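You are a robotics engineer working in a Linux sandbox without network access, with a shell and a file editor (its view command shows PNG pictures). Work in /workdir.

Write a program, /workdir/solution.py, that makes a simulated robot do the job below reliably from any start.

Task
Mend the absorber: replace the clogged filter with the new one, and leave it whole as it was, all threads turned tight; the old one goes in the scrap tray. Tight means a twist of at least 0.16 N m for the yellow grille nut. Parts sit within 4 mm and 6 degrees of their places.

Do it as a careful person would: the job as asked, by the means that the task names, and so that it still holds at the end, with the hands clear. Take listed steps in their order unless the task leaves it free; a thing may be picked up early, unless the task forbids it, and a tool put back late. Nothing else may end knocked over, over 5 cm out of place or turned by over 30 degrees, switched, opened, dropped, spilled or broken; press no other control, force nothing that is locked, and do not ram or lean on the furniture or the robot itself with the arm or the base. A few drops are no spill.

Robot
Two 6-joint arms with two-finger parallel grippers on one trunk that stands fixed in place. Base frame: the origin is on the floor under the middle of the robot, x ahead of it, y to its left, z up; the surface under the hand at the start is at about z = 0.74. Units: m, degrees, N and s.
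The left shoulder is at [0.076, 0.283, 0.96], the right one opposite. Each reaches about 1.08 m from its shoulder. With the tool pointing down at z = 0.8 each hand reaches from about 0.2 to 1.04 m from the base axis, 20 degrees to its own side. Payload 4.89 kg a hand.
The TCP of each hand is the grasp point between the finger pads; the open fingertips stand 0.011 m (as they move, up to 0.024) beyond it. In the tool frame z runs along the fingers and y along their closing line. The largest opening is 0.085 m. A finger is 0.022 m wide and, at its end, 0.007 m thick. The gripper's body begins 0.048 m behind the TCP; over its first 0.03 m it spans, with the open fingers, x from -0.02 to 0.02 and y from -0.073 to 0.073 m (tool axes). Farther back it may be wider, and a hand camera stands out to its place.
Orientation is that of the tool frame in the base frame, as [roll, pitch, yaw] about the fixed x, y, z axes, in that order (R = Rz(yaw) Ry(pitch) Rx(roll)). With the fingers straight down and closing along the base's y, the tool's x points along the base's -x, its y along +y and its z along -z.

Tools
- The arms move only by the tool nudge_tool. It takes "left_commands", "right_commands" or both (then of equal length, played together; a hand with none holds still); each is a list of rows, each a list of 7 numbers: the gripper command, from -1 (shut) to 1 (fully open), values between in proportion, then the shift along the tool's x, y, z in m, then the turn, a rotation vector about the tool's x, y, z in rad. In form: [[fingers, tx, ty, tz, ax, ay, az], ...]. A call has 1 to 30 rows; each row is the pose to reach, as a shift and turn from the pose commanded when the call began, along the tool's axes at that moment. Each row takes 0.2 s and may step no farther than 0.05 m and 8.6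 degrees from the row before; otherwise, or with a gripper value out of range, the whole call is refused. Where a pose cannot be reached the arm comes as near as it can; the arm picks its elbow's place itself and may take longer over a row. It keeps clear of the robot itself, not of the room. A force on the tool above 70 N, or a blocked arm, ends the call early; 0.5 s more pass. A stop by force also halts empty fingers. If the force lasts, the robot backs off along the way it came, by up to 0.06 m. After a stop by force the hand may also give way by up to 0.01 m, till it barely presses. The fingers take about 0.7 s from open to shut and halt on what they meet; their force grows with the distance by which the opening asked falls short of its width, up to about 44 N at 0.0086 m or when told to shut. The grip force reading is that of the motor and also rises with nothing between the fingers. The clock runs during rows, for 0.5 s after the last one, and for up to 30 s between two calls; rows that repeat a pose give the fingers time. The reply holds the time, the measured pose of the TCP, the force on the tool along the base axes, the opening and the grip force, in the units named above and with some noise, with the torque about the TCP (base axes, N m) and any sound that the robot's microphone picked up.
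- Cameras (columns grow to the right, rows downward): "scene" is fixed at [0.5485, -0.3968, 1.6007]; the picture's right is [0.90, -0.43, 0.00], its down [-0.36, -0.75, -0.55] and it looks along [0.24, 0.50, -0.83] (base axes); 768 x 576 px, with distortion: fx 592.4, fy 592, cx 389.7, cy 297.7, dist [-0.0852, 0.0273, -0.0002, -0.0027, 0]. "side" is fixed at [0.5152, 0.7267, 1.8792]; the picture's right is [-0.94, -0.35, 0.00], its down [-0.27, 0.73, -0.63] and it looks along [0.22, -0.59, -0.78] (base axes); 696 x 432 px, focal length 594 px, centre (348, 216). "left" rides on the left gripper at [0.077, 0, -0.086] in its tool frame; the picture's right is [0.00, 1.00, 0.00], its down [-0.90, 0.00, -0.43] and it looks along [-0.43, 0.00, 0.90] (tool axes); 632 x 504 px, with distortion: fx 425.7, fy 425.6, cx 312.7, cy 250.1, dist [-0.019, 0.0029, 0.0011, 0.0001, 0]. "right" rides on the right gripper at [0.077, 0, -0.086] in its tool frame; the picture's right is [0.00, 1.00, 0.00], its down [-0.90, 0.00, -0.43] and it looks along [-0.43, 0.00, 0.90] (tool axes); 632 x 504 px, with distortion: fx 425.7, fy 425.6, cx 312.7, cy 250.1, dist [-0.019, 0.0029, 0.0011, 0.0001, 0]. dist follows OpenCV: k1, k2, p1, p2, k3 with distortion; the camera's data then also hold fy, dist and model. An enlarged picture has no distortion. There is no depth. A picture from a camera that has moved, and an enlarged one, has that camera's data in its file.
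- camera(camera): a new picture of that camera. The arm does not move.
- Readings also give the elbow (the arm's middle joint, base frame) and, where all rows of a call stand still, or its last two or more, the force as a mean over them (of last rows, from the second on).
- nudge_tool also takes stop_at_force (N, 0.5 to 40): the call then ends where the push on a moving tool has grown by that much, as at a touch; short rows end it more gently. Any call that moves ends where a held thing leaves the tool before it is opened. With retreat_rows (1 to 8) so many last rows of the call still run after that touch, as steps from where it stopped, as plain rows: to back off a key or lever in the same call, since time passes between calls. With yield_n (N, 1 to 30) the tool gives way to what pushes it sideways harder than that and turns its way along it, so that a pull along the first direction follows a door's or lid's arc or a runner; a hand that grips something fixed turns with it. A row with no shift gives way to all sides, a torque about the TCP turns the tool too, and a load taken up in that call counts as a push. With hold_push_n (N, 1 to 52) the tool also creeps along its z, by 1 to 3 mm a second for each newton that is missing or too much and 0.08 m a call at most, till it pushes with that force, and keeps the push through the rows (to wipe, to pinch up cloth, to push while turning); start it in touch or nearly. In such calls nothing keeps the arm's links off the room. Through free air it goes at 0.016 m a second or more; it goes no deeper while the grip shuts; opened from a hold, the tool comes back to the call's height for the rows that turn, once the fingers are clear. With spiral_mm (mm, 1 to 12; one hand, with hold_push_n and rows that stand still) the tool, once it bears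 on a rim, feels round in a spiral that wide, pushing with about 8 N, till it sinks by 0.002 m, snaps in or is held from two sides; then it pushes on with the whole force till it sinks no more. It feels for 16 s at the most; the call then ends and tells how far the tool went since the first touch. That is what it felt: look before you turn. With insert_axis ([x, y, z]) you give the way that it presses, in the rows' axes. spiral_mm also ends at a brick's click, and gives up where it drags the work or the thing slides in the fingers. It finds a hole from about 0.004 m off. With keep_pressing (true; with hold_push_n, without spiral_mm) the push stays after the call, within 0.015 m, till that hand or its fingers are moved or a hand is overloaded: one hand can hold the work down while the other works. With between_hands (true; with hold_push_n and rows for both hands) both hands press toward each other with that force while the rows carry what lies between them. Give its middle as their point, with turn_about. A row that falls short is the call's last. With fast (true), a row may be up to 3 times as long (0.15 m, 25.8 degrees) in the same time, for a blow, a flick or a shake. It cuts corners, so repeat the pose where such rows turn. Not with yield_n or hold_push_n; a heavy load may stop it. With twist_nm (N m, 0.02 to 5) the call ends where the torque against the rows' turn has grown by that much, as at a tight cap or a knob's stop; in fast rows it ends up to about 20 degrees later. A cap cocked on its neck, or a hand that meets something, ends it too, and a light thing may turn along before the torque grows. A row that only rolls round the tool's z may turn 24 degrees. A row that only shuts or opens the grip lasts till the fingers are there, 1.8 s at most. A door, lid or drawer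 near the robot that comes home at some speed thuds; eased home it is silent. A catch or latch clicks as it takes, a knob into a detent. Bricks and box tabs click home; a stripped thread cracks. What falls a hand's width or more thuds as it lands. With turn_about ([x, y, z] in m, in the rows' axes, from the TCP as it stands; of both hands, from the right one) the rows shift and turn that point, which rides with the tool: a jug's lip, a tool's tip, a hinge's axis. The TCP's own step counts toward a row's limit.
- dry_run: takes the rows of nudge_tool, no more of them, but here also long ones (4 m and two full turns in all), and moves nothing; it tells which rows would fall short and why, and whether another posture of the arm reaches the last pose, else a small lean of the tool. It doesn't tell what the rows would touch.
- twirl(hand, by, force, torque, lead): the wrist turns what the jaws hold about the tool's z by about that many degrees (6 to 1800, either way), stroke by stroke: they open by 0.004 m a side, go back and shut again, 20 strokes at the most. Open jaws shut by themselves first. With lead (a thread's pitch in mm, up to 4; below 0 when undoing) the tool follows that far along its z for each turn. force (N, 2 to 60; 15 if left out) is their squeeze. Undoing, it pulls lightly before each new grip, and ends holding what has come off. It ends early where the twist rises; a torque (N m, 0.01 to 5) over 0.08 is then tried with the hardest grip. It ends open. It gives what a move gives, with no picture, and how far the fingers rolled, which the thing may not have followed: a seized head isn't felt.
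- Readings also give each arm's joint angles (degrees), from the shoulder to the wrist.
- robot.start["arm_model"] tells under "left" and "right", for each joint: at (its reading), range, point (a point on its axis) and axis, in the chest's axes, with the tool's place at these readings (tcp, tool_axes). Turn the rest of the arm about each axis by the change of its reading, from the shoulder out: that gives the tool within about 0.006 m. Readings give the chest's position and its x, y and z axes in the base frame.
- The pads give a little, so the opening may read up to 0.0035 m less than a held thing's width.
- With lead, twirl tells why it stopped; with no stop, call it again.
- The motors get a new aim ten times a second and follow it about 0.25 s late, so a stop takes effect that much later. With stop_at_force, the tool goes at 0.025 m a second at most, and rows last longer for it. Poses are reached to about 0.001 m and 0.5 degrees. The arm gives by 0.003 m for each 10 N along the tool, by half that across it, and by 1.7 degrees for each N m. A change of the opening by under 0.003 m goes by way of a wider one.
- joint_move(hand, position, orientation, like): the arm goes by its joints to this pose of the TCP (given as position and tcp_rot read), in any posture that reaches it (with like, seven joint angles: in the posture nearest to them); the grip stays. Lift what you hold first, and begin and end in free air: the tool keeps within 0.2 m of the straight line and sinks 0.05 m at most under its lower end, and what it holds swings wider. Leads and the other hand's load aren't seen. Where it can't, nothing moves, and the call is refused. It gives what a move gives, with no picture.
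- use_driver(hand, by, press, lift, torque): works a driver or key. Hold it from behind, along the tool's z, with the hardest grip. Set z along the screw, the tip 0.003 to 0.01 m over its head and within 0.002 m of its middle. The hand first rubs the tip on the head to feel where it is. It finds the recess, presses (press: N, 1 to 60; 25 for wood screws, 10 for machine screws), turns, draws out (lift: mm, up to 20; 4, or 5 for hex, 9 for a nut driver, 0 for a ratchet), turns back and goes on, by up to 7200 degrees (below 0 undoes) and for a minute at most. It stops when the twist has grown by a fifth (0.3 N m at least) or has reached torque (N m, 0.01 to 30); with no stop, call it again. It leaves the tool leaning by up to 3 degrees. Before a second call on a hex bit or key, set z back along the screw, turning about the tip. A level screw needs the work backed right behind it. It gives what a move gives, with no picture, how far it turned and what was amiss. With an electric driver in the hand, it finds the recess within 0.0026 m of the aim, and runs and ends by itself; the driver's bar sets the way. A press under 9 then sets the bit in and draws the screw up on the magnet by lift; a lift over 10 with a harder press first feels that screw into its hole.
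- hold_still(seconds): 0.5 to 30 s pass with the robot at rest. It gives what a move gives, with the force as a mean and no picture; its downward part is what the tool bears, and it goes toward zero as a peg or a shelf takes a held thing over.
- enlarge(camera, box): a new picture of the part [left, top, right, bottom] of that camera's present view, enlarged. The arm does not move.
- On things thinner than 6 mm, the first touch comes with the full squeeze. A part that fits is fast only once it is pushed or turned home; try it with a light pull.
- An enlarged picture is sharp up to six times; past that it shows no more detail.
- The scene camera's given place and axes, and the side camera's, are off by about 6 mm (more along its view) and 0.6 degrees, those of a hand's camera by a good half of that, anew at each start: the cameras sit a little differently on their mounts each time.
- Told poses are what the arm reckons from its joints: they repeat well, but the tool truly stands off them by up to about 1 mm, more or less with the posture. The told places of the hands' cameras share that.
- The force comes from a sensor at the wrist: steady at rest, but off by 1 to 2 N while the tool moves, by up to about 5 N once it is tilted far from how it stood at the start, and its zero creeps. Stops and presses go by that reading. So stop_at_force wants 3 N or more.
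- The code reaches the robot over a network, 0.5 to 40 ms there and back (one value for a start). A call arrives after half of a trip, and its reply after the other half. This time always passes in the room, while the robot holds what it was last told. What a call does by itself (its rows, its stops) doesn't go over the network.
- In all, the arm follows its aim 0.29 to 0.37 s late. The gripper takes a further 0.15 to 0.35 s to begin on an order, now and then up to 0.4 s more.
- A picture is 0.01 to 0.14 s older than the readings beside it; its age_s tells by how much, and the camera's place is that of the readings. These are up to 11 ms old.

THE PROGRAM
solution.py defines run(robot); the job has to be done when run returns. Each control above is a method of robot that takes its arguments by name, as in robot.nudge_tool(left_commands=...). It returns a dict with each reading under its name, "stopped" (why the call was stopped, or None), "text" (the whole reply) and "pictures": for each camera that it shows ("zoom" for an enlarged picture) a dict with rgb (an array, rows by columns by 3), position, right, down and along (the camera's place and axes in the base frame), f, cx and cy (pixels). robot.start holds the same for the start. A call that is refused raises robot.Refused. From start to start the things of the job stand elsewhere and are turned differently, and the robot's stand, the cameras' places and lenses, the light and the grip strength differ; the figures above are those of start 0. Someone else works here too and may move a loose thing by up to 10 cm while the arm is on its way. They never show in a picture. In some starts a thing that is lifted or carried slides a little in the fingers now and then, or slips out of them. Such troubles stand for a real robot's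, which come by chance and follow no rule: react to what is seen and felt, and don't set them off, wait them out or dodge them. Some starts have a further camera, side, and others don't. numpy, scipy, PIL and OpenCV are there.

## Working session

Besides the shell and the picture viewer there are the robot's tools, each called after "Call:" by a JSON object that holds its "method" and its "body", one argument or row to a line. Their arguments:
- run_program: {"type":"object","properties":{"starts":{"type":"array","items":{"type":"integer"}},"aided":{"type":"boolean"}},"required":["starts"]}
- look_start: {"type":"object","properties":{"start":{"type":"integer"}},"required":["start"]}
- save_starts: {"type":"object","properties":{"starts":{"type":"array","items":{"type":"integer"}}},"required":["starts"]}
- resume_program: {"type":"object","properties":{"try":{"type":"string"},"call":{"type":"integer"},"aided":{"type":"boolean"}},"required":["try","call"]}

Start 0 reads:
time_s: 0.0
left_position: [0.552, 0.3415, 1.0912]
left_tcp_rot: [-180.0, -0.1, -180.0]
left_ft_force: [0.0, 0.0, 0.0]
left_torque: [0.0, 0.0, 0.0]
left_grip_width: 0.0853
left_grasp_force: 0.0
left_joint angles: [-6.6, -1.2, 0.0, 98.7, 97.5, 90.0, -6.6]
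left_elbow: [0.0518, 0.412, 1.3851]
right_position: [0.5646, -0.1909, 1.0322]
right_tcp_rot: [-180.0, 0.0, 180.0]
right_ft_force: [0.0, 0.0, 0.0]
right_torque: [0.0, 0.0, 0.0]
right_grip_width: 0.0853
right_grasp_force: 0.0
right_joint angles: [10.5, 8.2, 0.0, 97.5, 105.8, 90.0, 10.5]
right_elbow: [0.1179, -0.402, 1.3809]
chest position: [0.0, 0.0, 0.96]
chest axes: [[1.0, -0.0004, 0.0], [0.0004, 1.0, 0.0], [0.0, 0.0, 1.0]]
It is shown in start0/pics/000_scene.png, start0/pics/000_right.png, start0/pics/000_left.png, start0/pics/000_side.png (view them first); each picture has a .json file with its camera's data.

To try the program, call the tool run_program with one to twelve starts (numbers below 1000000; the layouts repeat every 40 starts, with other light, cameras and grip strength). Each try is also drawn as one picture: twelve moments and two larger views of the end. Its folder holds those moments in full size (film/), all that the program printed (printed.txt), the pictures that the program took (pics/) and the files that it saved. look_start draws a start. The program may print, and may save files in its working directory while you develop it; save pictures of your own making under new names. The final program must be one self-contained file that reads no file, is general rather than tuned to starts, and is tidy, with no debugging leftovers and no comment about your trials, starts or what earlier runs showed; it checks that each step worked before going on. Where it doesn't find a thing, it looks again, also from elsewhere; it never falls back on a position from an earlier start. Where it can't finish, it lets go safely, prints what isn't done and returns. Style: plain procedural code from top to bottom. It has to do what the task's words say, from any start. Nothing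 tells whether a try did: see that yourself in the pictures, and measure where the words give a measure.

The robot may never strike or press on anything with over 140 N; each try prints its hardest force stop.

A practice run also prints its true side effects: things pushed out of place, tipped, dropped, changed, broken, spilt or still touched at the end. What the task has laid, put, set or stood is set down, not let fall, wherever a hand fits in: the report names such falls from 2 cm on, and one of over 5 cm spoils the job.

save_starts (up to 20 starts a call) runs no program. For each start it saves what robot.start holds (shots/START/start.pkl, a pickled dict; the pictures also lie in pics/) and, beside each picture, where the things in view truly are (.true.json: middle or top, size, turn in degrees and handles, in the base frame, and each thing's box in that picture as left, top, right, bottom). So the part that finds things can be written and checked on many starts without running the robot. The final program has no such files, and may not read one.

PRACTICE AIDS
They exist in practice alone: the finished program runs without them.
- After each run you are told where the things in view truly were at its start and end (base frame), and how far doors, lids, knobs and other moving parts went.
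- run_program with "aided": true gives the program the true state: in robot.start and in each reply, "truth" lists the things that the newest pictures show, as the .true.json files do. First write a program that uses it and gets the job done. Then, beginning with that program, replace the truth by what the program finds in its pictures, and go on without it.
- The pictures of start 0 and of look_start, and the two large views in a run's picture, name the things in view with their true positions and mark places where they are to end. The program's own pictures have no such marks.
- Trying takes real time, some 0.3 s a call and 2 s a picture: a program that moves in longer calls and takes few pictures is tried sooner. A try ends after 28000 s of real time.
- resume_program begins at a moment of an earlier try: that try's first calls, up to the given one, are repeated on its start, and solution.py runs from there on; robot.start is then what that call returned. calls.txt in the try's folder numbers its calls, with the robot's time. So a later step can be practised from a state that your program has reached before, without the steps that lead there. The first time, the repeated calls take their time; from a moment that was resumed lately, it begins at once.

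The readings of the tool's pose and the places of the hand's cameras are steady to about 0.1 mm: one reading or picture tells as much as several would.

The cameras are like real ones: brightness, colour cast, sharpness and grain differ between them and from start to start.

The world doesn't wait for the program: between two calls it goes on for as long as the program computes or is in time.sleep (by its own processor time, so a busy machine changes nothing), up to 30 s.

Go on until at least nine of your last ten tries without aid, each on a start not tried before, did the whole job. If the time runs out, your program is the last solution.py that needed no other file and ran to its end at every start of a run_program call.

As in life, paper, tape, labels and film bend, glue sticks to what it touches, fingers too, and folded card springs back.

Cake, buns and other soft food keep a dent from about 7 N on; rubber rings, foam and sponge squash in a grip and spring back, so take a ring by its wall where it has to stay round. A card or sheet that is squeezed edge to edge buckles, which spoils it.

```bash
cd /workdir; ls -laR . | head -50; cat start0/pics/*.json; nproc; free -g; python3 -c "import numpy, scipy, cv2, PIL; print(numpy.__version__, scipy.__version__, cv2.__version__, PIL.__version__)"; python3 --version
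```

```text
.:
total 16
drwxr-xr-x  4 agent agent 4096 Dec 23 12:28 .
drwxr-xr-x 22 root  root  4096 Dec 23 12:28 ..
drwxr-xr-x  2 agent agent 4096 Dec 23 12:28 pics
drwxr-xr-x  3 agent agent 4096 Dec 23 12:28 start0

./pics:
total 8
drwxr-xr-x 2 agent agent 4096 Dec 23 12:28 .
drwxr-xr-x 4 agent agent 4096 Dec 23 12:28 ..

./start0:
total 12
drwxr-xr-x 3 agent agent 4096 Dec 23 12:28 .
drwxr-xr-x 4 agent agent 4096 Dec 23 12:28 ..
drwxr-xr-x 2 agent agent 4096 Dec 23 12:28 pics

./start0/pics:
total 2000
drwxr-xr-x 2 agent agent   4096 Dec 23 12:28 .
drwxr-xr-x 3 agent agent   4096 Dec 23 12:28 ..
-rw-r--r-- 1 agent agent    271 Jan  1  1970 000_left.json
-rw-r--r-- 1 agent agent 409423 Jan  1  1970 000_left.png
-rw-r--r-- 1 agent agent    271 Jan  1  1970 000_right.json
-rw-r--r-- 1 agent agent 427497 Jan  1  1970 000_right.png
-rw-r--r-- 1 agent agent    279 Jan  1  1970 000_scene.json
-rw-r--r-- 1 agent agent 692354 Jan  1  1970 000_scene.png
-rw-r--r-- 1 agent agent    198 Jan  1  1970 000_side.json
-rw-r--r-- 1 agent agent 485303 Jan  1  1970 000_side.png
{"position": [0.4742, 0.3419, 1.176], "right": [0.0006, 1.0, 0.0004], "down": [0.9025, -0.0007, 0.4307], "along": [0.4307, 0.0001, -0.9025], "f": 425.7, "cx": 312.7, "cy": 250.1, "fy": 425.6, "dist": [-0.019, 0.0029, 0.0011, 0.0001, 0], "model": "radial", "age_s": 0.099}{"position": [0.4871, -0.1909, 1.1182], "right": [0.0005, 1.0, 0.0006], "down": [0.902, -0.0007, 0.4318], "along": [0.4318, 0.0004, -0.902], "f": 425.7, "cx": 312.7, "cy": 250.1, "fy": 425.6, "dist": [-0.019, 0.0029, 0.0011, 0.0001, 0], "model": "radial", "age_s": 0.095}{"position": [0.5485, -0.3968, 1.6007], "right": [0.9008, -0.4341, 0.0], "down": [-0.3616, -0.7503, -0.5534], "along": [0.2403, 0.4985, -0.8329], "f": 592.4, "cx": 389.7, "cy": 297.7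, "fy": 592.0, "dist": [-0.0852, 0.0273, -0.0002, -0.0027, 0], "model": "radial", "age_s": 0.103}{"position": [0.5152, 0.7267, 1.8792], "right": [-0.9383, -0.3459, 0.0], "down": [-0.269, 0.7297, -0.6286], "along": [0.2174, -0.5898, -0.7777], "f": 593.5, "cx": 348.0, "cy": 216.0, "age_s": 0.091}2
               total        used        free      shared  buff/cache   available
Mem:               3           0           3           0           0           3
Swap:              0           0           0
2.3.5 1.16.1 4.12.0 12.3.0
Python 3.13.15
```

View /workdir/start0/pics/000_scene.png

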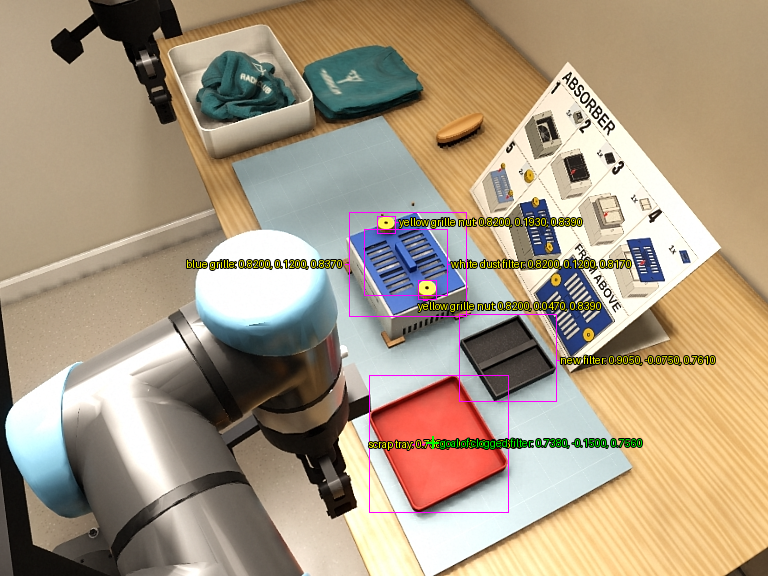

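View /workdir/start0/pics/000_right.png

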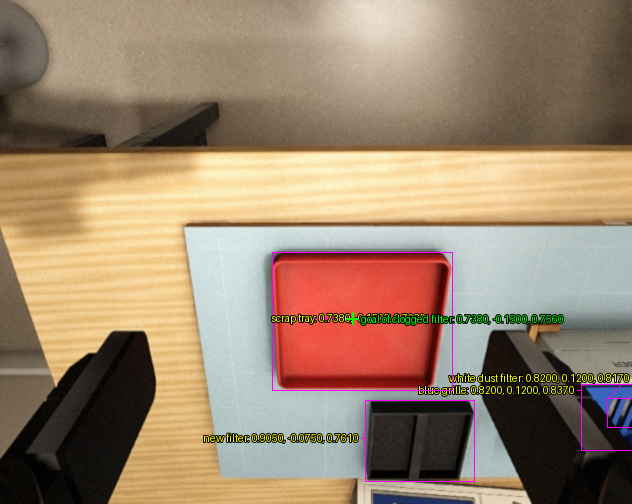

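View /workdir/start0/pics/000_left.png

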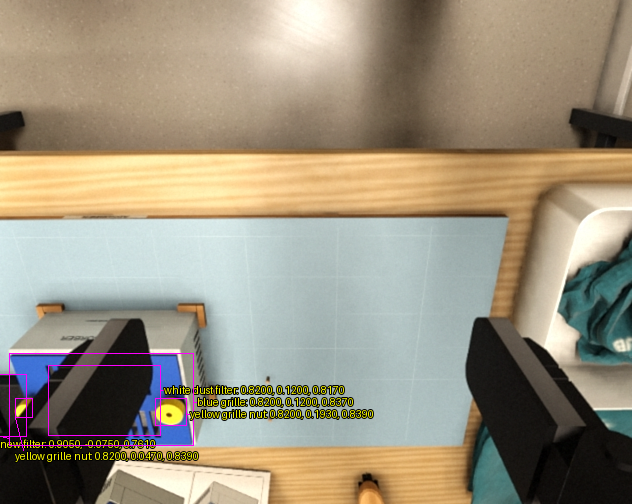

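View /workdir/start0/pics/000_side.png

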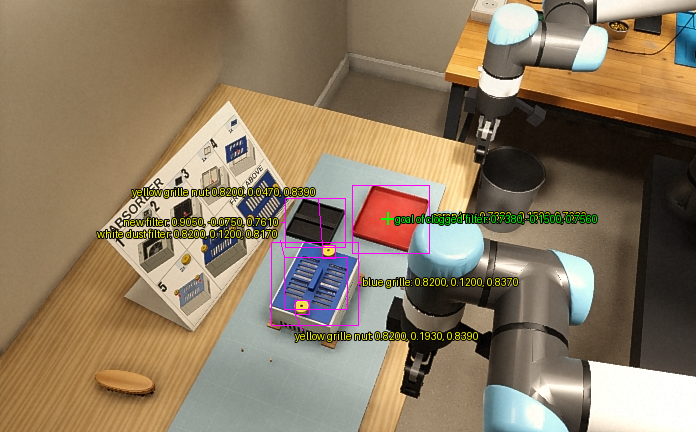

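Call:
{"method": "save_starts", "body": {
  "starts": [0,1,2,3,4,5,6,7,8,9,10,11,12,13,14,15,16,17,18,19]
}}

```text
shots/0: start.pkl, pics/000_scene.true.json, pics/000_right.true.json, pics/000_left.true.json, pics/000_side.true.json
shots/1: start.pkl, pics/000_scene.true.json, pics/000_right.true.json, pics/000_left.true.json, pics/000_side.true.json
shots/2: start.pkl, pics/000_scene.true.json, pics/000_right.true.json, pics/000_left.true.json, pics/000_side.true.json
shots/3: start.pkl, pics/000_scene.true.json, pics/000_right.true.json, pics/000_left.true.json, pics/000_side.true.json
shots/4: start.pkl, pics/000_scene.true.json, pics/000_right.true.json, pics/000_left.true.json, pics/000_side.true.json
shots/5: start.pkl, pics/000_scene.true.json, pics/000_right.true.json, pics/000_left.true.json, pics/000_side.true.json
shots/6: start.pkl, pics/000_scene.true.json, pics/000_right.true.json, pics/000_left.true.json, pics/000_side.true.json
shots/7: start.pkl, pics/000_scene.true.json, pics/000_right.true.json, pics/000_left.true.json, pics/000_side.true.json
shots/8: start.pkl, pics/000_scene.true.json, pics/000_right.true.json, pics/000_left.true.json, pics/000_side.true.json
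shots/9: start.pkl, pics/000_scene.true.json, pics/000_right.true.json, pics/000_left.true.json, pics/000_side.true.json
shots/10: start.pkl, pics/000_scene.true.json, pics/000_right.true.json, pics/000_left.true.json, pics/000_side.true.json
shots/11: start.pkl, pics/000_scene.true.json, pics/000_right.true.json, pics/000_left.true.json, pics/000_side.true.json
shots/12: start.pkl, pics/000_scene.true.json, pics/000_right.true.json, pics/000_left.true.json, pics/000_side.true.json
shots/13: start.pkl, pics/000_scene.true.json, pics/000_right.true.json, pics/000_left.true.json, pics/000_side.true.json
shots/14: start.pkl, pics/000_scene.true.json, pics/000_right.true.json, pics/000_left.true.json, pics/000_side.true.json
shots/15: start.pkl, pics/000_scene.true.json, pics/000_right.true.json, pics/000_left.true.json, pics/000_side.true.json
shots/16: start.pkl, pics/000_scene.true.json, pics/000_right.true.json, pics/000_left.true.json, pics/000_side.true.json
shots/17: start.pkl, pics/000_scene.true.json, pics/000_right.true.json, pics/000_left.true.json, pics/000_side.true.json
shots/18: start.pkl, pics/000_scene.true.json, pics/000_right.true.json, pics/000_left.true.json, pics/000_side.true.json
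shots/19: start.pkl, pics/000_scene.true.json, pics/000_right.true.json, pics/000_left.true.json, pics/000_side.true.json
```

Call:
{"method": "save_starts", "body": {
  "starts": [20,21,22,23,24,25,26,27,28,29,30,31,32,33,34,35,36,37,38,39]
}}

```text
shots/20: start.pkl, pics/000_scene.true.json, pics/000_right.true.json, pics/000_left.true.json, pics/000_side.true.json
shots/21: start.pkl, pics/000_scene.true.json, pics/000_right.true.json, pics/000_left.true.json, pics/000_side.true.json
shots/22: start.pkl, pics/000_scene.true.json, pics/000_right.true.json, pics/000_left.true.json, pics/000_side.true.json
shots/23: start.pkl, pics/000_scene.true.json, pics/000_right.true.json, pics/000_left.true.json, pics/000_side.true.json
shots/24: start.pkl, pics/000_scene.true.json, pics/000_right.true.json, pics/000_left.true.json, pics/000_side.true.json
shots/25: start.pkl, pics/000_scene.true.json, pics/000_right.true.json, pics/000_left.true.json, pics/000_side.true.json
shots/26: start.pkl, pics/000_scene.true.json, pics/000_right.true.json, pics/000_left.true.json, pics/000_side.true.json
shots/27: start.pkl, pics/000_scene.true.json, pics/000_right.true.json, pics/000_left.true.json, pics/000_side.true.json
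shots/28: start.pkl, pics/000_scene.true.json, pics/000_right.true.json, pics/000_left.true.json, pics/000_side.true.json
shots/29: start.pkl, pics/000_scene.true.json, pics/000_right.true.json, pics/000_left.true.json, pics/000_side.true.json
shots/30: start.pkl, pics/000_scene.true.json, pics/000_right.true.json, pics/000_left.true.json, pics/000_side.true.json
shots/31: start.pkl, pics/000_scene.true.json, pics/000_right.true.json, pics/000_left.true.json, pics/000_side.true.json
shots/32: start.pkl, pics/000_scene.true.json, pics/000_right.true.json, pics/000_left.true.json, pics/000_side.true.json
shots/33: start.pkl, pics/000_scene.true.json, pics/000_right.true.json, pics/000_left.true.json, pics/000_side.true.json
shots/34: start.pkl, pics/000_scene.true.json, pics/000_right.true.json, pics/000_left.true.json, pics/000_side.true.json
shots/35: start.pkl, pics/000_scene.true.json, pics/000_right.true.json, pics/000_left.true.json, pics/000_side.true.json
shots/36: start.pkl, pics/000_scene.true.json, pics/000_right.true.json, pics/000_left.true.json, pics/000_side.true.json
shots/37: start.pkl, pics/000_scene.true.json, pics/000_right.true.json, pics/000_left.true.json, pics/000_side.true.json
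shots/38: start.pkl, pics/000_scene.true.json, pics/000_right.true.json, pics/000_left.true.json, pics/000_side.true.json
shots/39: start.pkl, pics/000_scene.true.json, pics/000_right.true.json, pics/000_left.true.json, pics/000_side.true.json
```

```bash
cd /workdir; ls -R shots/0; cat shots/0/pics/000_scene.true.json; echo; python3 -c "
import pickle
s=pickle.load(open('shots/0/start.pkl','rb'))
for k,v in s.items():
    if k=='pictures':
        for c,p in v.items(): print(c,{a:(b if a!='rgb' else b.shape) for a,b in p.items()})
    else: print(k,repr(v))
"
```

```text
shots/0:
pics
start.pkl

shots/0/pics:
000_left.json
000_left.png
000_left.true.json
000_right.json
000_right.png
000_right.true.json
000_scene.json
000_scene.png
000_scene.true.json
000_side.json
000_side.png
000_side.true.json
{"time_s": 0.0, "things": [{"name": "new filter", "centre": [0.905, -0.075, 0.761], "size": [0.11, 0.11, 0.018], "yaw": -90.0, "tilt": 0, "foot_top_z": [0.752, 0.77], "box": [459, 314, 556, 401]}, {"name": "white dust filter", "centre": [0.82, 0.12, 0.817], "size": [0.11, 0.11, 0.018], "yaw": -90.0, "tilt": 0, "foot_top_z": [0.808, 0.826], "box": [364, 229, 447, 295]}, {"name": "blue grille", "centre": [0.82, 0.12, 0.837], "size": [0.17, 0.126, 0.02], "yaw": -90.0, "tilt": 0, "foot_top_z": [0.827, 0.847], "box": [349, 212, 466, 316]}, {"name": "yellow grille nut", "centre": [0.82, 0.193, 0.839], "size": [0.028, 0.028, 0.016], "yaw": -90.0, "tilt": 0, "foot_top_z": [0.831, 0.847], "box": [377, 216, 395, 233]}, {"name": "yellow grille nut", "centre": [0.82, 0.047, 0.839], "size": [0.028, 0.028, 0.016], "yaw": -90.0, "tilt": 0, "foot_top_z": [0.831, 0.847], "box": [418, 280, 436, 299]}, {"name": "scrap tray", "top": [0.738, -0.15, 0.756], "size": [0.152, 0.142], "yaw": -90.0}, {"name":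 "scrap tray", "centre": [0.738, -0.15, 0.763], "size": [0.16, 0.15, 0.022], "yaw": -90.0, "tilt": 0, "foot_top_z": [0.752, 0.774], "box": [369, 375, 508, 512]}]}
stopped None
text 'time_s: 0.0\nleft_position: [0.552, 0.3415, 1.0912]\nleft_tcp_rot: [-180.0, -0.1, -180.0]\nleft_ft_force: [0.0, 0.0, 0.0]\nleft_torque: [0.0, 0.0, 0.0]\nleft_grip_width: 0.0853\nleft_grasp_force: 0.0\nleft_joint angles: [-6.6, -1.2, 0.0, 98.7, 97.5, 90.0, -6.6]\nleft_elbow: [0.0518, 0.412, 1.3851]\nright_position: [0.5646, -0.1909, 1.0322]\nright_tcp_rot: [-180.0, 0.0, 180.0]\nright_ft_force: [0.0, 0.0, 0.0]\nright_torque: [0.0, 0.0, 0.0]\nright_grip_width: 0.0853\nright_grasp_force: 0.0\nright_joint angles: [10.5, 8.2, 0.0, 97.5, 105.8, 90.0, 10.5]\nright_elbow: [0.1179, -0.402, 1.3809]\nchest position: [0.0, 0.0, 0.96]\nchest axes: [[1.0, -0.0004, 0.0], [0.0004, 1.0, 0.0], [0.0, 0.0, 1.0]]'
time_s 0.0
left_position [0.552, 0.3415, 1.0912]
left_tcp_rot [-180.0, -0.1, -180.0]
left_ft_force [0.0, 0.0, 0.0]
left_torque [0.0, 0.0, 0.0]
left_grip_width 0.0853
left_grasp_force 0.0
left_joint angles [-6.6, -1.2, 0.0, 98.7, 97.5, 90.0, -6.6]
left_elbow [0.0518, 0.412, 1.3851]
right_position [0.5646, -0.1909, 1.0322]
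right_tcp_rot [-180.0, 0.0, 180.0]
right_ft_force [0.0, 0.0, 0.0]
right_torque [0.0, 0.0, 0.0]
right_grip_width 0.0853
right_grasp_force 0.0
right_joint angles [10.5, 8.2, 0.0, 97.5, 105.8, 90.0, 10.5]
right_elbow [0.1179, -0.402, 1.3809]
chest position [0.0, 0.0, 0.96]
chest axes [[1.0, -0.0004, 0.0], [0.0004, 1.0, 0.0], [0.0, 0.0, 1.0]]
scene {'position': array([ 0.5485, -0.3968,  1.6007]), 'right': array([ 0.9008, -0.4341,  0.    ]), 'down': array([-0.3616, -0.7503, -0.5534]), 'along': array([ 0.2403,  0.4985, -0.8329]), 'f': 592.4, 'cx': 389.7, 'cy': 297.7, 'fy': 592.0, 'dist': array([-0.0852,  0.0273, -0.0002, -0.0027,  0.    ]), 'model': 'radial', 'age_s': 0.103, 'rgb': (576, 768, 3)}
right {'position': array([ 0.4871, -0.1909,  1.1182]), 'right': array([5.e-04, 1.e+00, 6.e-04]), 'down': array([ 9.020e-01, -7.000e-04,  4.318e-01]), 'along': array([ 4.318e-01,  4.000e-04, -9.020e-01]), 'f': 425.7, 'cx': 312.7, 'cy': 250.1, 'fy': 425.6, 'dist': array([-0.019 ,  0.0029,  0.0011,  0.0001,  0.    ]), 'model': 'radial', 'age_s': 0.095, 'rgb': (504, 632, 3)}
left {'position': array([0.4742, 0.3419, 1.176 ]), 'right': array([6.e-04, 1.e+00, 4.e-04]), 'down': array([ 9.025e-01, -7.000e-04,  4.307e-01]), 'along': array([ 4.307e-01,  1.000e-04, -9.025e-01]), 'f': 425.7, 'cx': 312.7, 'cy': 250.1, 'fy': 425.6, 'dist': array([-0.019 ,  0.0029,  0.0011,  0.0001,  0.    ]), 'model': 'radial', 'age_s': 0.099, 'rgb': (504, 632, 3)}
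side {'position': array([0.5152, 0.7267, 1.8792]), 'right': array([-0.9383, -0.3459,  0.    ]), 'down': array([-0.269 ,  0.7297, -0.6286]), 'along': array([ 0.2174, -0.5898, -0.7777]), 'f': 593.5, 'cx': 348.0, 'cy': 216.0, 'age_s': 0.091, 'rgb': (432, 696, 3)}
arm_model {'left': {'at': [-6.56, -1.15, 0.0, 98.73, 97.52, 90.02, -6.56], 'range': [[-170.0, 170.0], [-95.0, 112.0], [0.0, 0.0], [2.0, 164.0], [-66.0, 273.0], [-170.0, 170.0], [-175.0, 175.0]], 'point': [[0.06, 0.42, 0.0], [0.0758, 0.2829, 0.0], [0.0758, 0.2829, 0.0], [0.0523, 0.4121, 0.4249], [0.4383, 0.4564, 0.3732], [0.4528, 0.3303, 0.3732], [0.5521, 0.3417, 0.2731]], 'axis': [[0.0, 0.0, -1.0], [-0.1142, 0.9935, 0.0], [0.0, 0.0, 0.0], [-0.1142, 0.9935, 0.0], [0.1142, -0.9935, 0.0], [0.9935, 0.1142, -0.0011], [0.0011, -0.0002, 1.0]], 'slides': [False, False, False, False, False, False, False], 'tcp': [0.5519, 0.3417, 0.1311], 'tool_axes': [[-1.0, 0.0001, 0.0011], [0.0001, 1.0, 0.0002], [-0.0011, 0.0002, -1.0]]}, 'right': {'at': [10.45, 8.22, 0.0, 97.55, 105.78, 89.98, 10.45], 'range': [[-170.0, 170.0], [-95.0, 112.0], [0.0, 0.0], [2.0, 164.0], [-66.0, 273.0], [-170.0, 170.0], [-175.0, 175.0]], 'point': [[0.06, -0.42, 0.0], [0.035, -0.2843, 0.0], [0.035, -0.2843, 0.0], [0.1185, -0.4021, 0.4206], [0.4895, -0.3337, 0.3141], [0.4664, -0.2088, 0.3141], [0.5648, -0.1906, 0.2142]], 'axis': [[0.0, 0.0, 1.0], [-0.1814, 0.9834, 0.0], [0.0, 0.0, 0.0], [-0.1814, 0.9834, 0.0], [0.1814, -0.9834, 0.0], [-0.9834, -0.1814, -0.0003], [0.0003, 0.0004, -1.0]], 'slides': [False, False, False, False, False, False, False], 'tcp': [0.5648, -0.1905, 0.0721], 'tool_axes': [[-1.0, 0.0, -0.0003], [0.0, 1.0, 0.0004], [0.0003, 0.0004, -1.0]]}}
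```

```bash
cd /workdir; mkdir -p tmp; cat > tmp/summ.py <<'E'
import json,pickle,glob,numpy as np
for i in range(40):
    s=pickle.load(open(f'shots/{i}/start.pkl','rb'))
    th={}
    for f in glob.glob(f'shots/{i}/pics/*.true.json'):
        for t in json.load(open(f))['things']:
            if 'centre' in t: th[(t['name'],tuple(t['centre']))]=t
    print(i,list(s['pictures']),s['left_position'],s['right_position'],s['chest position'])
    for k,t in sorted(th.items()): print('    ',t['name'],t['centre'],t['size'],t['yaw'],t['tilt'])
E
python3 tmp/summ.py | head -120
python3 - <<'E'
import pickle,numpy as np,cv2
for k in range(2):
    ims=[pickle.load(open(f'/workdir/shots/{i}/start.pkl','rb'))['pictures']['scene']['rgb'] for i in range(20*k,20*k+20)]
    print([a.shape for a in ims])
    ims=[cv2.putText(cv2.resize(a,(400,300),interpolation=cv2.INTER_AREA),str(20*k+j),(5,25),0,0.8,(255,0,255),2) for j,a in enumerate(ims)]
    m=np.vstack([np.hstack(ims[r*5:r*5+5]) for r in range(4)])
    cv2.imwrite(f'/workdir/tmp/scenes{k}.jpg',m[...,::-1])
E
```

```text
0 ['scene', 'right', 'left', 'side'] [0.552, 0.3415, 1.0912] [0.5646, -0.1909, 1.0322] [0.0, 0.0, 0.96]
     blue grille [0.82, 0.12, 0.837] [0.17, 0.126, 0.02] -90.0 0
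     new filter [0.905, -0.075, 0.761] [0.11, 0.11, 0.018] -90.0 0
     scrap tray [0.738, -0.15, 0.763] [0.16, 0.15, 0.022] -90.0 0
     white dust filter [0.82, 0.12, 0.817] [0.11, 0.11, 0.018] -90.0 0
     yellow grille nut [0.82, 0.047, 0.839] [0.028, 0.028, 0.016] -90.0 0
     yellow grille nut [0.82, 0.193, 0.839] [0.028, 0.028, 0.016] -90.0 0
1 ['scene', 'right', 'left', 'side'] [0.5915, 0.2351, 1.0716] [0.5281, -0.188, 1.0544] [-0.0, 0.0001, 0.9601]
     absorber housing [0.82, 0.07, 0.795] [0.176, 0.136, 0.085] -90.0 0
     absorber work board [0.81, 0.07, 0.75] [0.86, 0.34, 0.021] -90.0 0
     blue grille [0.82, 0.07, 0.837] [0.17, 0.126, 0.02] -90.0 0
     new filter [0.905, -0.125, 0.761] [0.11, 0.11, 0.018] -90.0 0
     scrap tray [0.738, -0.2, 0.763] [0.16, 0.15, 0.022] -90.0 0
     white dust filter [0.82, 0.07, 0.817] [0.11, 0.11, 0.018] -90.0 0
     yellow grille nut [0.82, -0.003, 0.839] [0.028, 0.028, 0.016] -90.0 0
     yellow grille nut [0.82, 0.143, 0.839] [0.028, 0.028, 0.016] -90.0 0
2 ['scene', 'right', 'left', 'side'] [0.5673, 0.2936, 1.0523] [0.5807, -0.1841, 1.097] [-0.0001, -0.0002, 0.9599]
     absorber housing [0.82, 0.07, 0.795] [0.176, 0.136, 0.085] -90.0 0
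     blue grille [0.82, 0.07, 0.837] [0.17, 0.126, 0.02] -90.0 0
     new filter [0.919, -0.097, 0.761] [0.11, 0.11, 0.018] -88.0 0
     scrap tray [0.738, -0.2, 0.763] [0.16, 0.15, 0.022] -90.0 0
     white dust filter [0.82, 0.07, 0.817] [0.11, 0.11, 0.018] -90.0 0
     yellow grille nut [0.82, -0.003, 0.839] [0.028, 0.028, 0.016] -90.0 0
     yellow grille nut [0.82, 0.143, 0.839] [0.028, 0.028, 0.016] -90.0 0
3 ['scene', 'right', 'left', 'side'] [0.5412, 0.1457, 1.041] [0.5207, -0.2066, 1.1175] [-0.0001, -0.0001, 0.96]
     absorber housing [0.87, 0.02, 0.795] [0.176, 0.136, 0.085] -90.0 0
     blue grille [0.87, 0.02, 0.837] [0.17, 0.126, 0.02] -90.0 0
     new filter [0.955, -0.175, 0.761] [0.11, 0.11, 0.018] -90.0 0
     white dust filter [0.87, 0.02, 0.817] [0.11, 0.11, 0.018] -90.0 0
     yellow grille nut [0.87, -0.053, 0.839] [0.028, 0.028, 0.016] -90.0 0
     yellow grille nut [0.87, 0.093, 0.839] [0.028, 0.028, 0.016] -90.0 0
4 ['scene', 'right', 'left', 'side'] [0.5027, 0.247, 1.0676] [0.631, -0.1874, 1.0312] [0.0, -0.0, 0.9601]
     absorber housing [0.82, 0.17, 0.795] [0.176, 0.136, 0.085] -90.0 0
     blue grille [0.82, 0.17, 0.837] [0.17, 0.126, 0.02] -90.0 0
     new filter [0.923, -0.116, 0.761] [0.11, 0.11, 0.018] 95.0 0
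     scrap tray [0.738, -0.1, 0.763] [0.16, 0.15, 0.022] -90.0 0
     white dust filter [0.82, 0.17, 0.817] [0.11, 0.11, 0.018] -90.0 0
     yellow grille nut [0.82, 0.097, 0.839] [0.028, 0.028, 0.016] -90.0 0
     yellow grille nut [0.82, 0.243, 0.839] [0.028, 0.028, 0.016] -90.0 0
5 ['scene', 'right', 'left', 'side'] [0.5928, 0.307, 1.0246] [0.5291, -0.1854, 1.1186] [0.0, 0.0, 0.96]
     absorber housing [0.82, 0.12, 0.795] [0.176, 0.136, 0.085] -90.0 0
     absorber work board [0.81, 0.12, 0.75] [0.86, 0.34, 0.021] -90.0 0
     blue grille [0.82, 0.12, 0.837] [0.17, 0.126, 0.02] -90.0 0
     new filter [0.905, -0.075, 0.761] [0.11, 0.11, 0.018] -90.0 0
     scrap tray [0.738, -0.15, 0.763] [0.16, 0.15, 0.022] -90.0 0
     white dust filter [0.82, 0.12, 0.817] [0.11, 0.11, 0.018] -90.0 0
     yellow grille nut [0.82, 0.047, 0.839] [0.028, 0.028, 0.016] -90.0 0
     yellow grille nut [0.82, 0.193, 0.839] [0.028, 0.028, 0.016] -90.0 0
6 ['scene', 'right', 'left', 'side'] [0.4921, 0.2692, 1.1049] [0.5338, -0.1699, 1.037] [0.0001, -0.0, 0.96]
     blue grille [0.82, 0.17, 0.837] [0.17, 0.126, 0.02] -90.0 0
     new filter [0.89, -0.072, 0.761] [0.11, 0.11, 0.018] 177.0 0
     scrap tray [0.738, -0.1, 0.763] [0.16, 0.15, 0.022] -90.0 0
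     white dust filter [0.82, 0.17, 0.817] [0.11, 0.11, 0.018] -90.0 0
     yellow grille nut [0.82, 0.097, 0.839] [0.028, 0.028, 0.016] -90.0 0
     yellow grille nut [0.82, 0.243, 0.839] [0.028, 0.028, 0.016] -90.0 0
7 ['scene', 'right', 'left', 'side'] [0.6414, 0.2952, 1.1171] [0.576, -0.2243, 1.0158] [-0.0001, -0.0001, 0.96]
     absorber housing [0.87, 0.12, 0.795] [0.176, 0.136, 0.085] -90.0 0
     blue grille [0.87, 0.12, 0.837] [0.17, 0.126, 0.02] -90.0 0
     new filter [0.955, -0.075, 0.761] [0.11, 0.11, 0.018] -90.0 0
     scrap tray [0.788, -0.15, 0.763] [0.16, 0.15, 0.022] -90.0 0
     white dust filter [0.87, 0.12, 0.817] [0.11, 0.11, 0.018] -90.0 0
     yellow grille nut [0.87, 0.047, 0.839] [0.028, 0.028, 0.016] -90.0 0
     yellow grille nut [0.87, 0.193, 0.839] [0.028, 0.028, 0.016] -90.0 0
8 ['scene', 'right', 'left', 'side'] [0.6156, 0.346, 1.0363] [0.5822, -0.2285, 1.0481] [-0.0002, 0.0001, 0.9598]
     absorber housing [0.82, 0.12, 0.795] [0.176, 0.136, 0.085] -90.0 0
     absorber work board [0.81, 0.12, 0.75] [0.86, 0.34, 0.021] -90.0 0
     blue grille [0.82, 0.12, 0.837] [0.17, 0.126, 0.02] -90.0 0
     new filter [0.905, -0.075, 0.761] [0.11, 0.11, 0.018] -90.0 0
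     scrap tray [0.738, -0.15, 0.763] [0.16, 0.15, 0.022] -90.0 0
     white dust filter [0.82, 0.12, 0.817] [0.11, 0.11, 0.018] -90.0 0
     yellow grille nut [0.82, 0.047, 0.839] [0.028, 0.028, 0.016] -90.0 0
     yellow grille nut [0.82, 0.193, 0.839] [0.028, 0.028, 0.016] -90.0 0
9 ['scene', 'right', 'left', 'side'] [0.5607, 0.3639, 1.1085] [0.5171, -0.217, 1.072] [-0.0, 0.0001, 0.96]
     blue grille [0.82, 0.12, 0.837] [0.17, 0.126, 0.02] -90.0 0
     new filter [0.888, -0.055, 0.761] [0.11, 0.11, 0.018] 95.0 0
     scrap tray [0.738, -0.15, 0.763] [0.16, 0.15, 0.022] -90.0 0
     white dust filter [0.82, 0.12, 0.817] [0.11, 0.11, 0.018] -90.0 0
     yellow grille nut [0.82, 0.047, 0.839] [0.028, 0.028, 0.016] -90.0 0
     yellow grille nut [0.82, 0.193, 0.839] [0.028, 0.028, 0.016] -90.0 0
10 ['scene', 'right', 'left', 'side'] [0.526, 0.1947, 1.065] [0.6886, -0.3067, 1.0258] [0.0001, 0.0, 0.9601]
     absorber housing [0.87, 0.02, 0.795] [0.176, 0.136, 0.085] -90.0 0
     blue grille [0.87, 0.02, 0.837] [0.17, 0.126, 0.02] -90.0 0
     new filter [0.955, -0.175, 0.761] [0.11, 0.11, 0.018] -90.0 0
     scrap tray [0.788, -0.25, 0.763] [0.16, 0.15, 0.022] -90.0 0
     white dust filter [0.87, 0.02, 0.817] [0.11, 0.11, 0.018] -90.0 0
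     yellow grille nut [0.87, -0.053, 0.839] [0.028, 0.028, 0.016] -90.0 0
     yellow grille nut [0.87, 0.093, 0.839] [0.028, 0.028, 0.016] -90.0 0
11 ['scene', 'right', 'left', 'side'] [0.6256, 0.4208, 1.1007] [0.5821, -0.15, 1.0503] [0.0001, 0.0, 0.9598]
     absorber housing [0.87, 0.22, 0.795] [0.176, 0.136, 0.085] -90.0 0
     blue grille [0.87, 0.22, 0.837] [0.17, 0.126, 0.02] -90.0 0
     new filter [0.955, 0.025, 0.761] [0.11, 0.11, 0.018] -90.0 0
     scrap tray [0.788, -0.05, 0.763] [0.16, 0.15, 0.022] -90.0 0
     white dust filter [0.87, 0.22, 0.817] [0.11, 0.11, 0.018] -90.0 0
     yellow grille nut [0.87, 0.147, 0.839] [0.028, 0.028, 0.016] -90.0 0
     yellow grille nut [0.87, 0.293, 0.839] [0.028, 0.028, 0.016] -90.0 0
12 ['scene', 'right', 'left', 'side'] [0.5574, 0.2846, 1.0427] [0.6202, -0.2897, 1.0161] [-0.0002, -0.0001, 0.96]
     absorber housing [0.87, 0.12, 0.795] [0.176, 0.136, 0.085] -90.0 0
     blue grille [0.87, 0.12, 0.837] [0.17, 0.126, 0.02] -90.0 0
     new filter [0.943, -0.15, 0.761] [0.11, 0.11, 0.018] -93.0 0
     scrap tray [0.788, -0.15, 0.763] [0.16, 0.15, 0.022] -90.0 0
     white dust filter [0.87, 0.12, 0.817] [0.11, 0.11, 0.018] -90.0 0
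     yellow grille nut [0.87, 0.047, 0.839] [0.028, 0.028, 0.016] -90.0 0
     yellow grille nut [0.87, 0.193, 0.839] [0.028, 0.028, 0.016] -90.0 0
13 ['scene', 'right', 'left', 'side'] [0.5307, 0.1834, 1.1185] [0.7021, -0.2574, 1.0166] [0.0001, -0.0001, 0.96]
     absorber housing [0.82, 0.07, 0.795] [0.176, 0.136, 0.085] -90.0 0
     absorber work board [0.81, 0.07, 0.75] [0.86, 0.34, 0.021] -90.0 0
     blue grille [0.82, 0.07, 0.837] [0.17, 0.126, 0.02] -90.0 0
     new filter [0.896, -0.16, 0.761] [0.11, 0.11, 0.018] -160.0 0
     scrap tray [0.738, -0.2, 0.763] [0.16, 0.15, 0.022] -90.0 0
     white dust filter [0.82, 0.07, 0.817] [0.11, 0.11, 0.018] -90.0 0
     yellow grille nut [0.82, -0.003, 0.839] [0.028, 0.028, 0.016] -90.0 0
     yellow grille nut [0.82, 0.143, 0.839] [0.028, 0.028, 0.016] -90.0 0
14 ['scene', 'right', 'left', 'side'] [0.6134, 0.3328, 1.0792] [0.5437, -0.1359, 1.0679] [0.0, -0.0001, 0.9601]
     absorber housing [0.82, 0.22, 0.795] [0.176, 0.136, 0.085] -90.0 0
     absorber work board [0.81, 0.22, 0.75] [0.86, 0.34, 0.021] -90.0 0
     blue grille [0.82, 0.22, 0.837] [0.17, 0.126, 0.02] -90.0 0
     new filter [0.894, -0.003, 0.761] [0.11, 0.11, 0.018] 10.0 0
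     scrap tray [0.738, -0.05, 0.763] [0.16, 0.15, 0.022] -90.0 0
     white dust filter [0.82, 0.22, 0.817] [0.11, 0.11, 0.018] -90.0 0
     yellow grille nut [0.82, 0.147, 0.839] [0.028, 0.028, 0.016] -90.0 0
[(576, 768, 3), (576, 768, 3), (576, 768, 3), (576, 768, 3), (576, 768, 3), (576, 768, 3), (576, 768, 3), (576, 768, 3), (576, 768, 3), (576, 768, 3), (576, 768, 3), (576, 768, 3), (576, 768, 3), (576, 768, 3), (576, 768, 3), (576, 768, 3), (576, 768, 3), (576, 768, 3), (576, 768, 3), (576, 768, 3)]
[(576, 768, 3), (576, 768, 3), (576, 768, 3), (576, 768, 3), (576, 768, 3), (576, 768, 3), (576, 768, 3), (576, 768, 3), (576, 768, 3), (576, 768, 3), (576, 768, 3), (576, 768, 3), (576, 768, 3), (576, 768, 3), (576, 768, 3), (576, 768, 3), (576, 768, 3), (576, 768, 3), (576, 768, 3), (576, 768, 3)]
```

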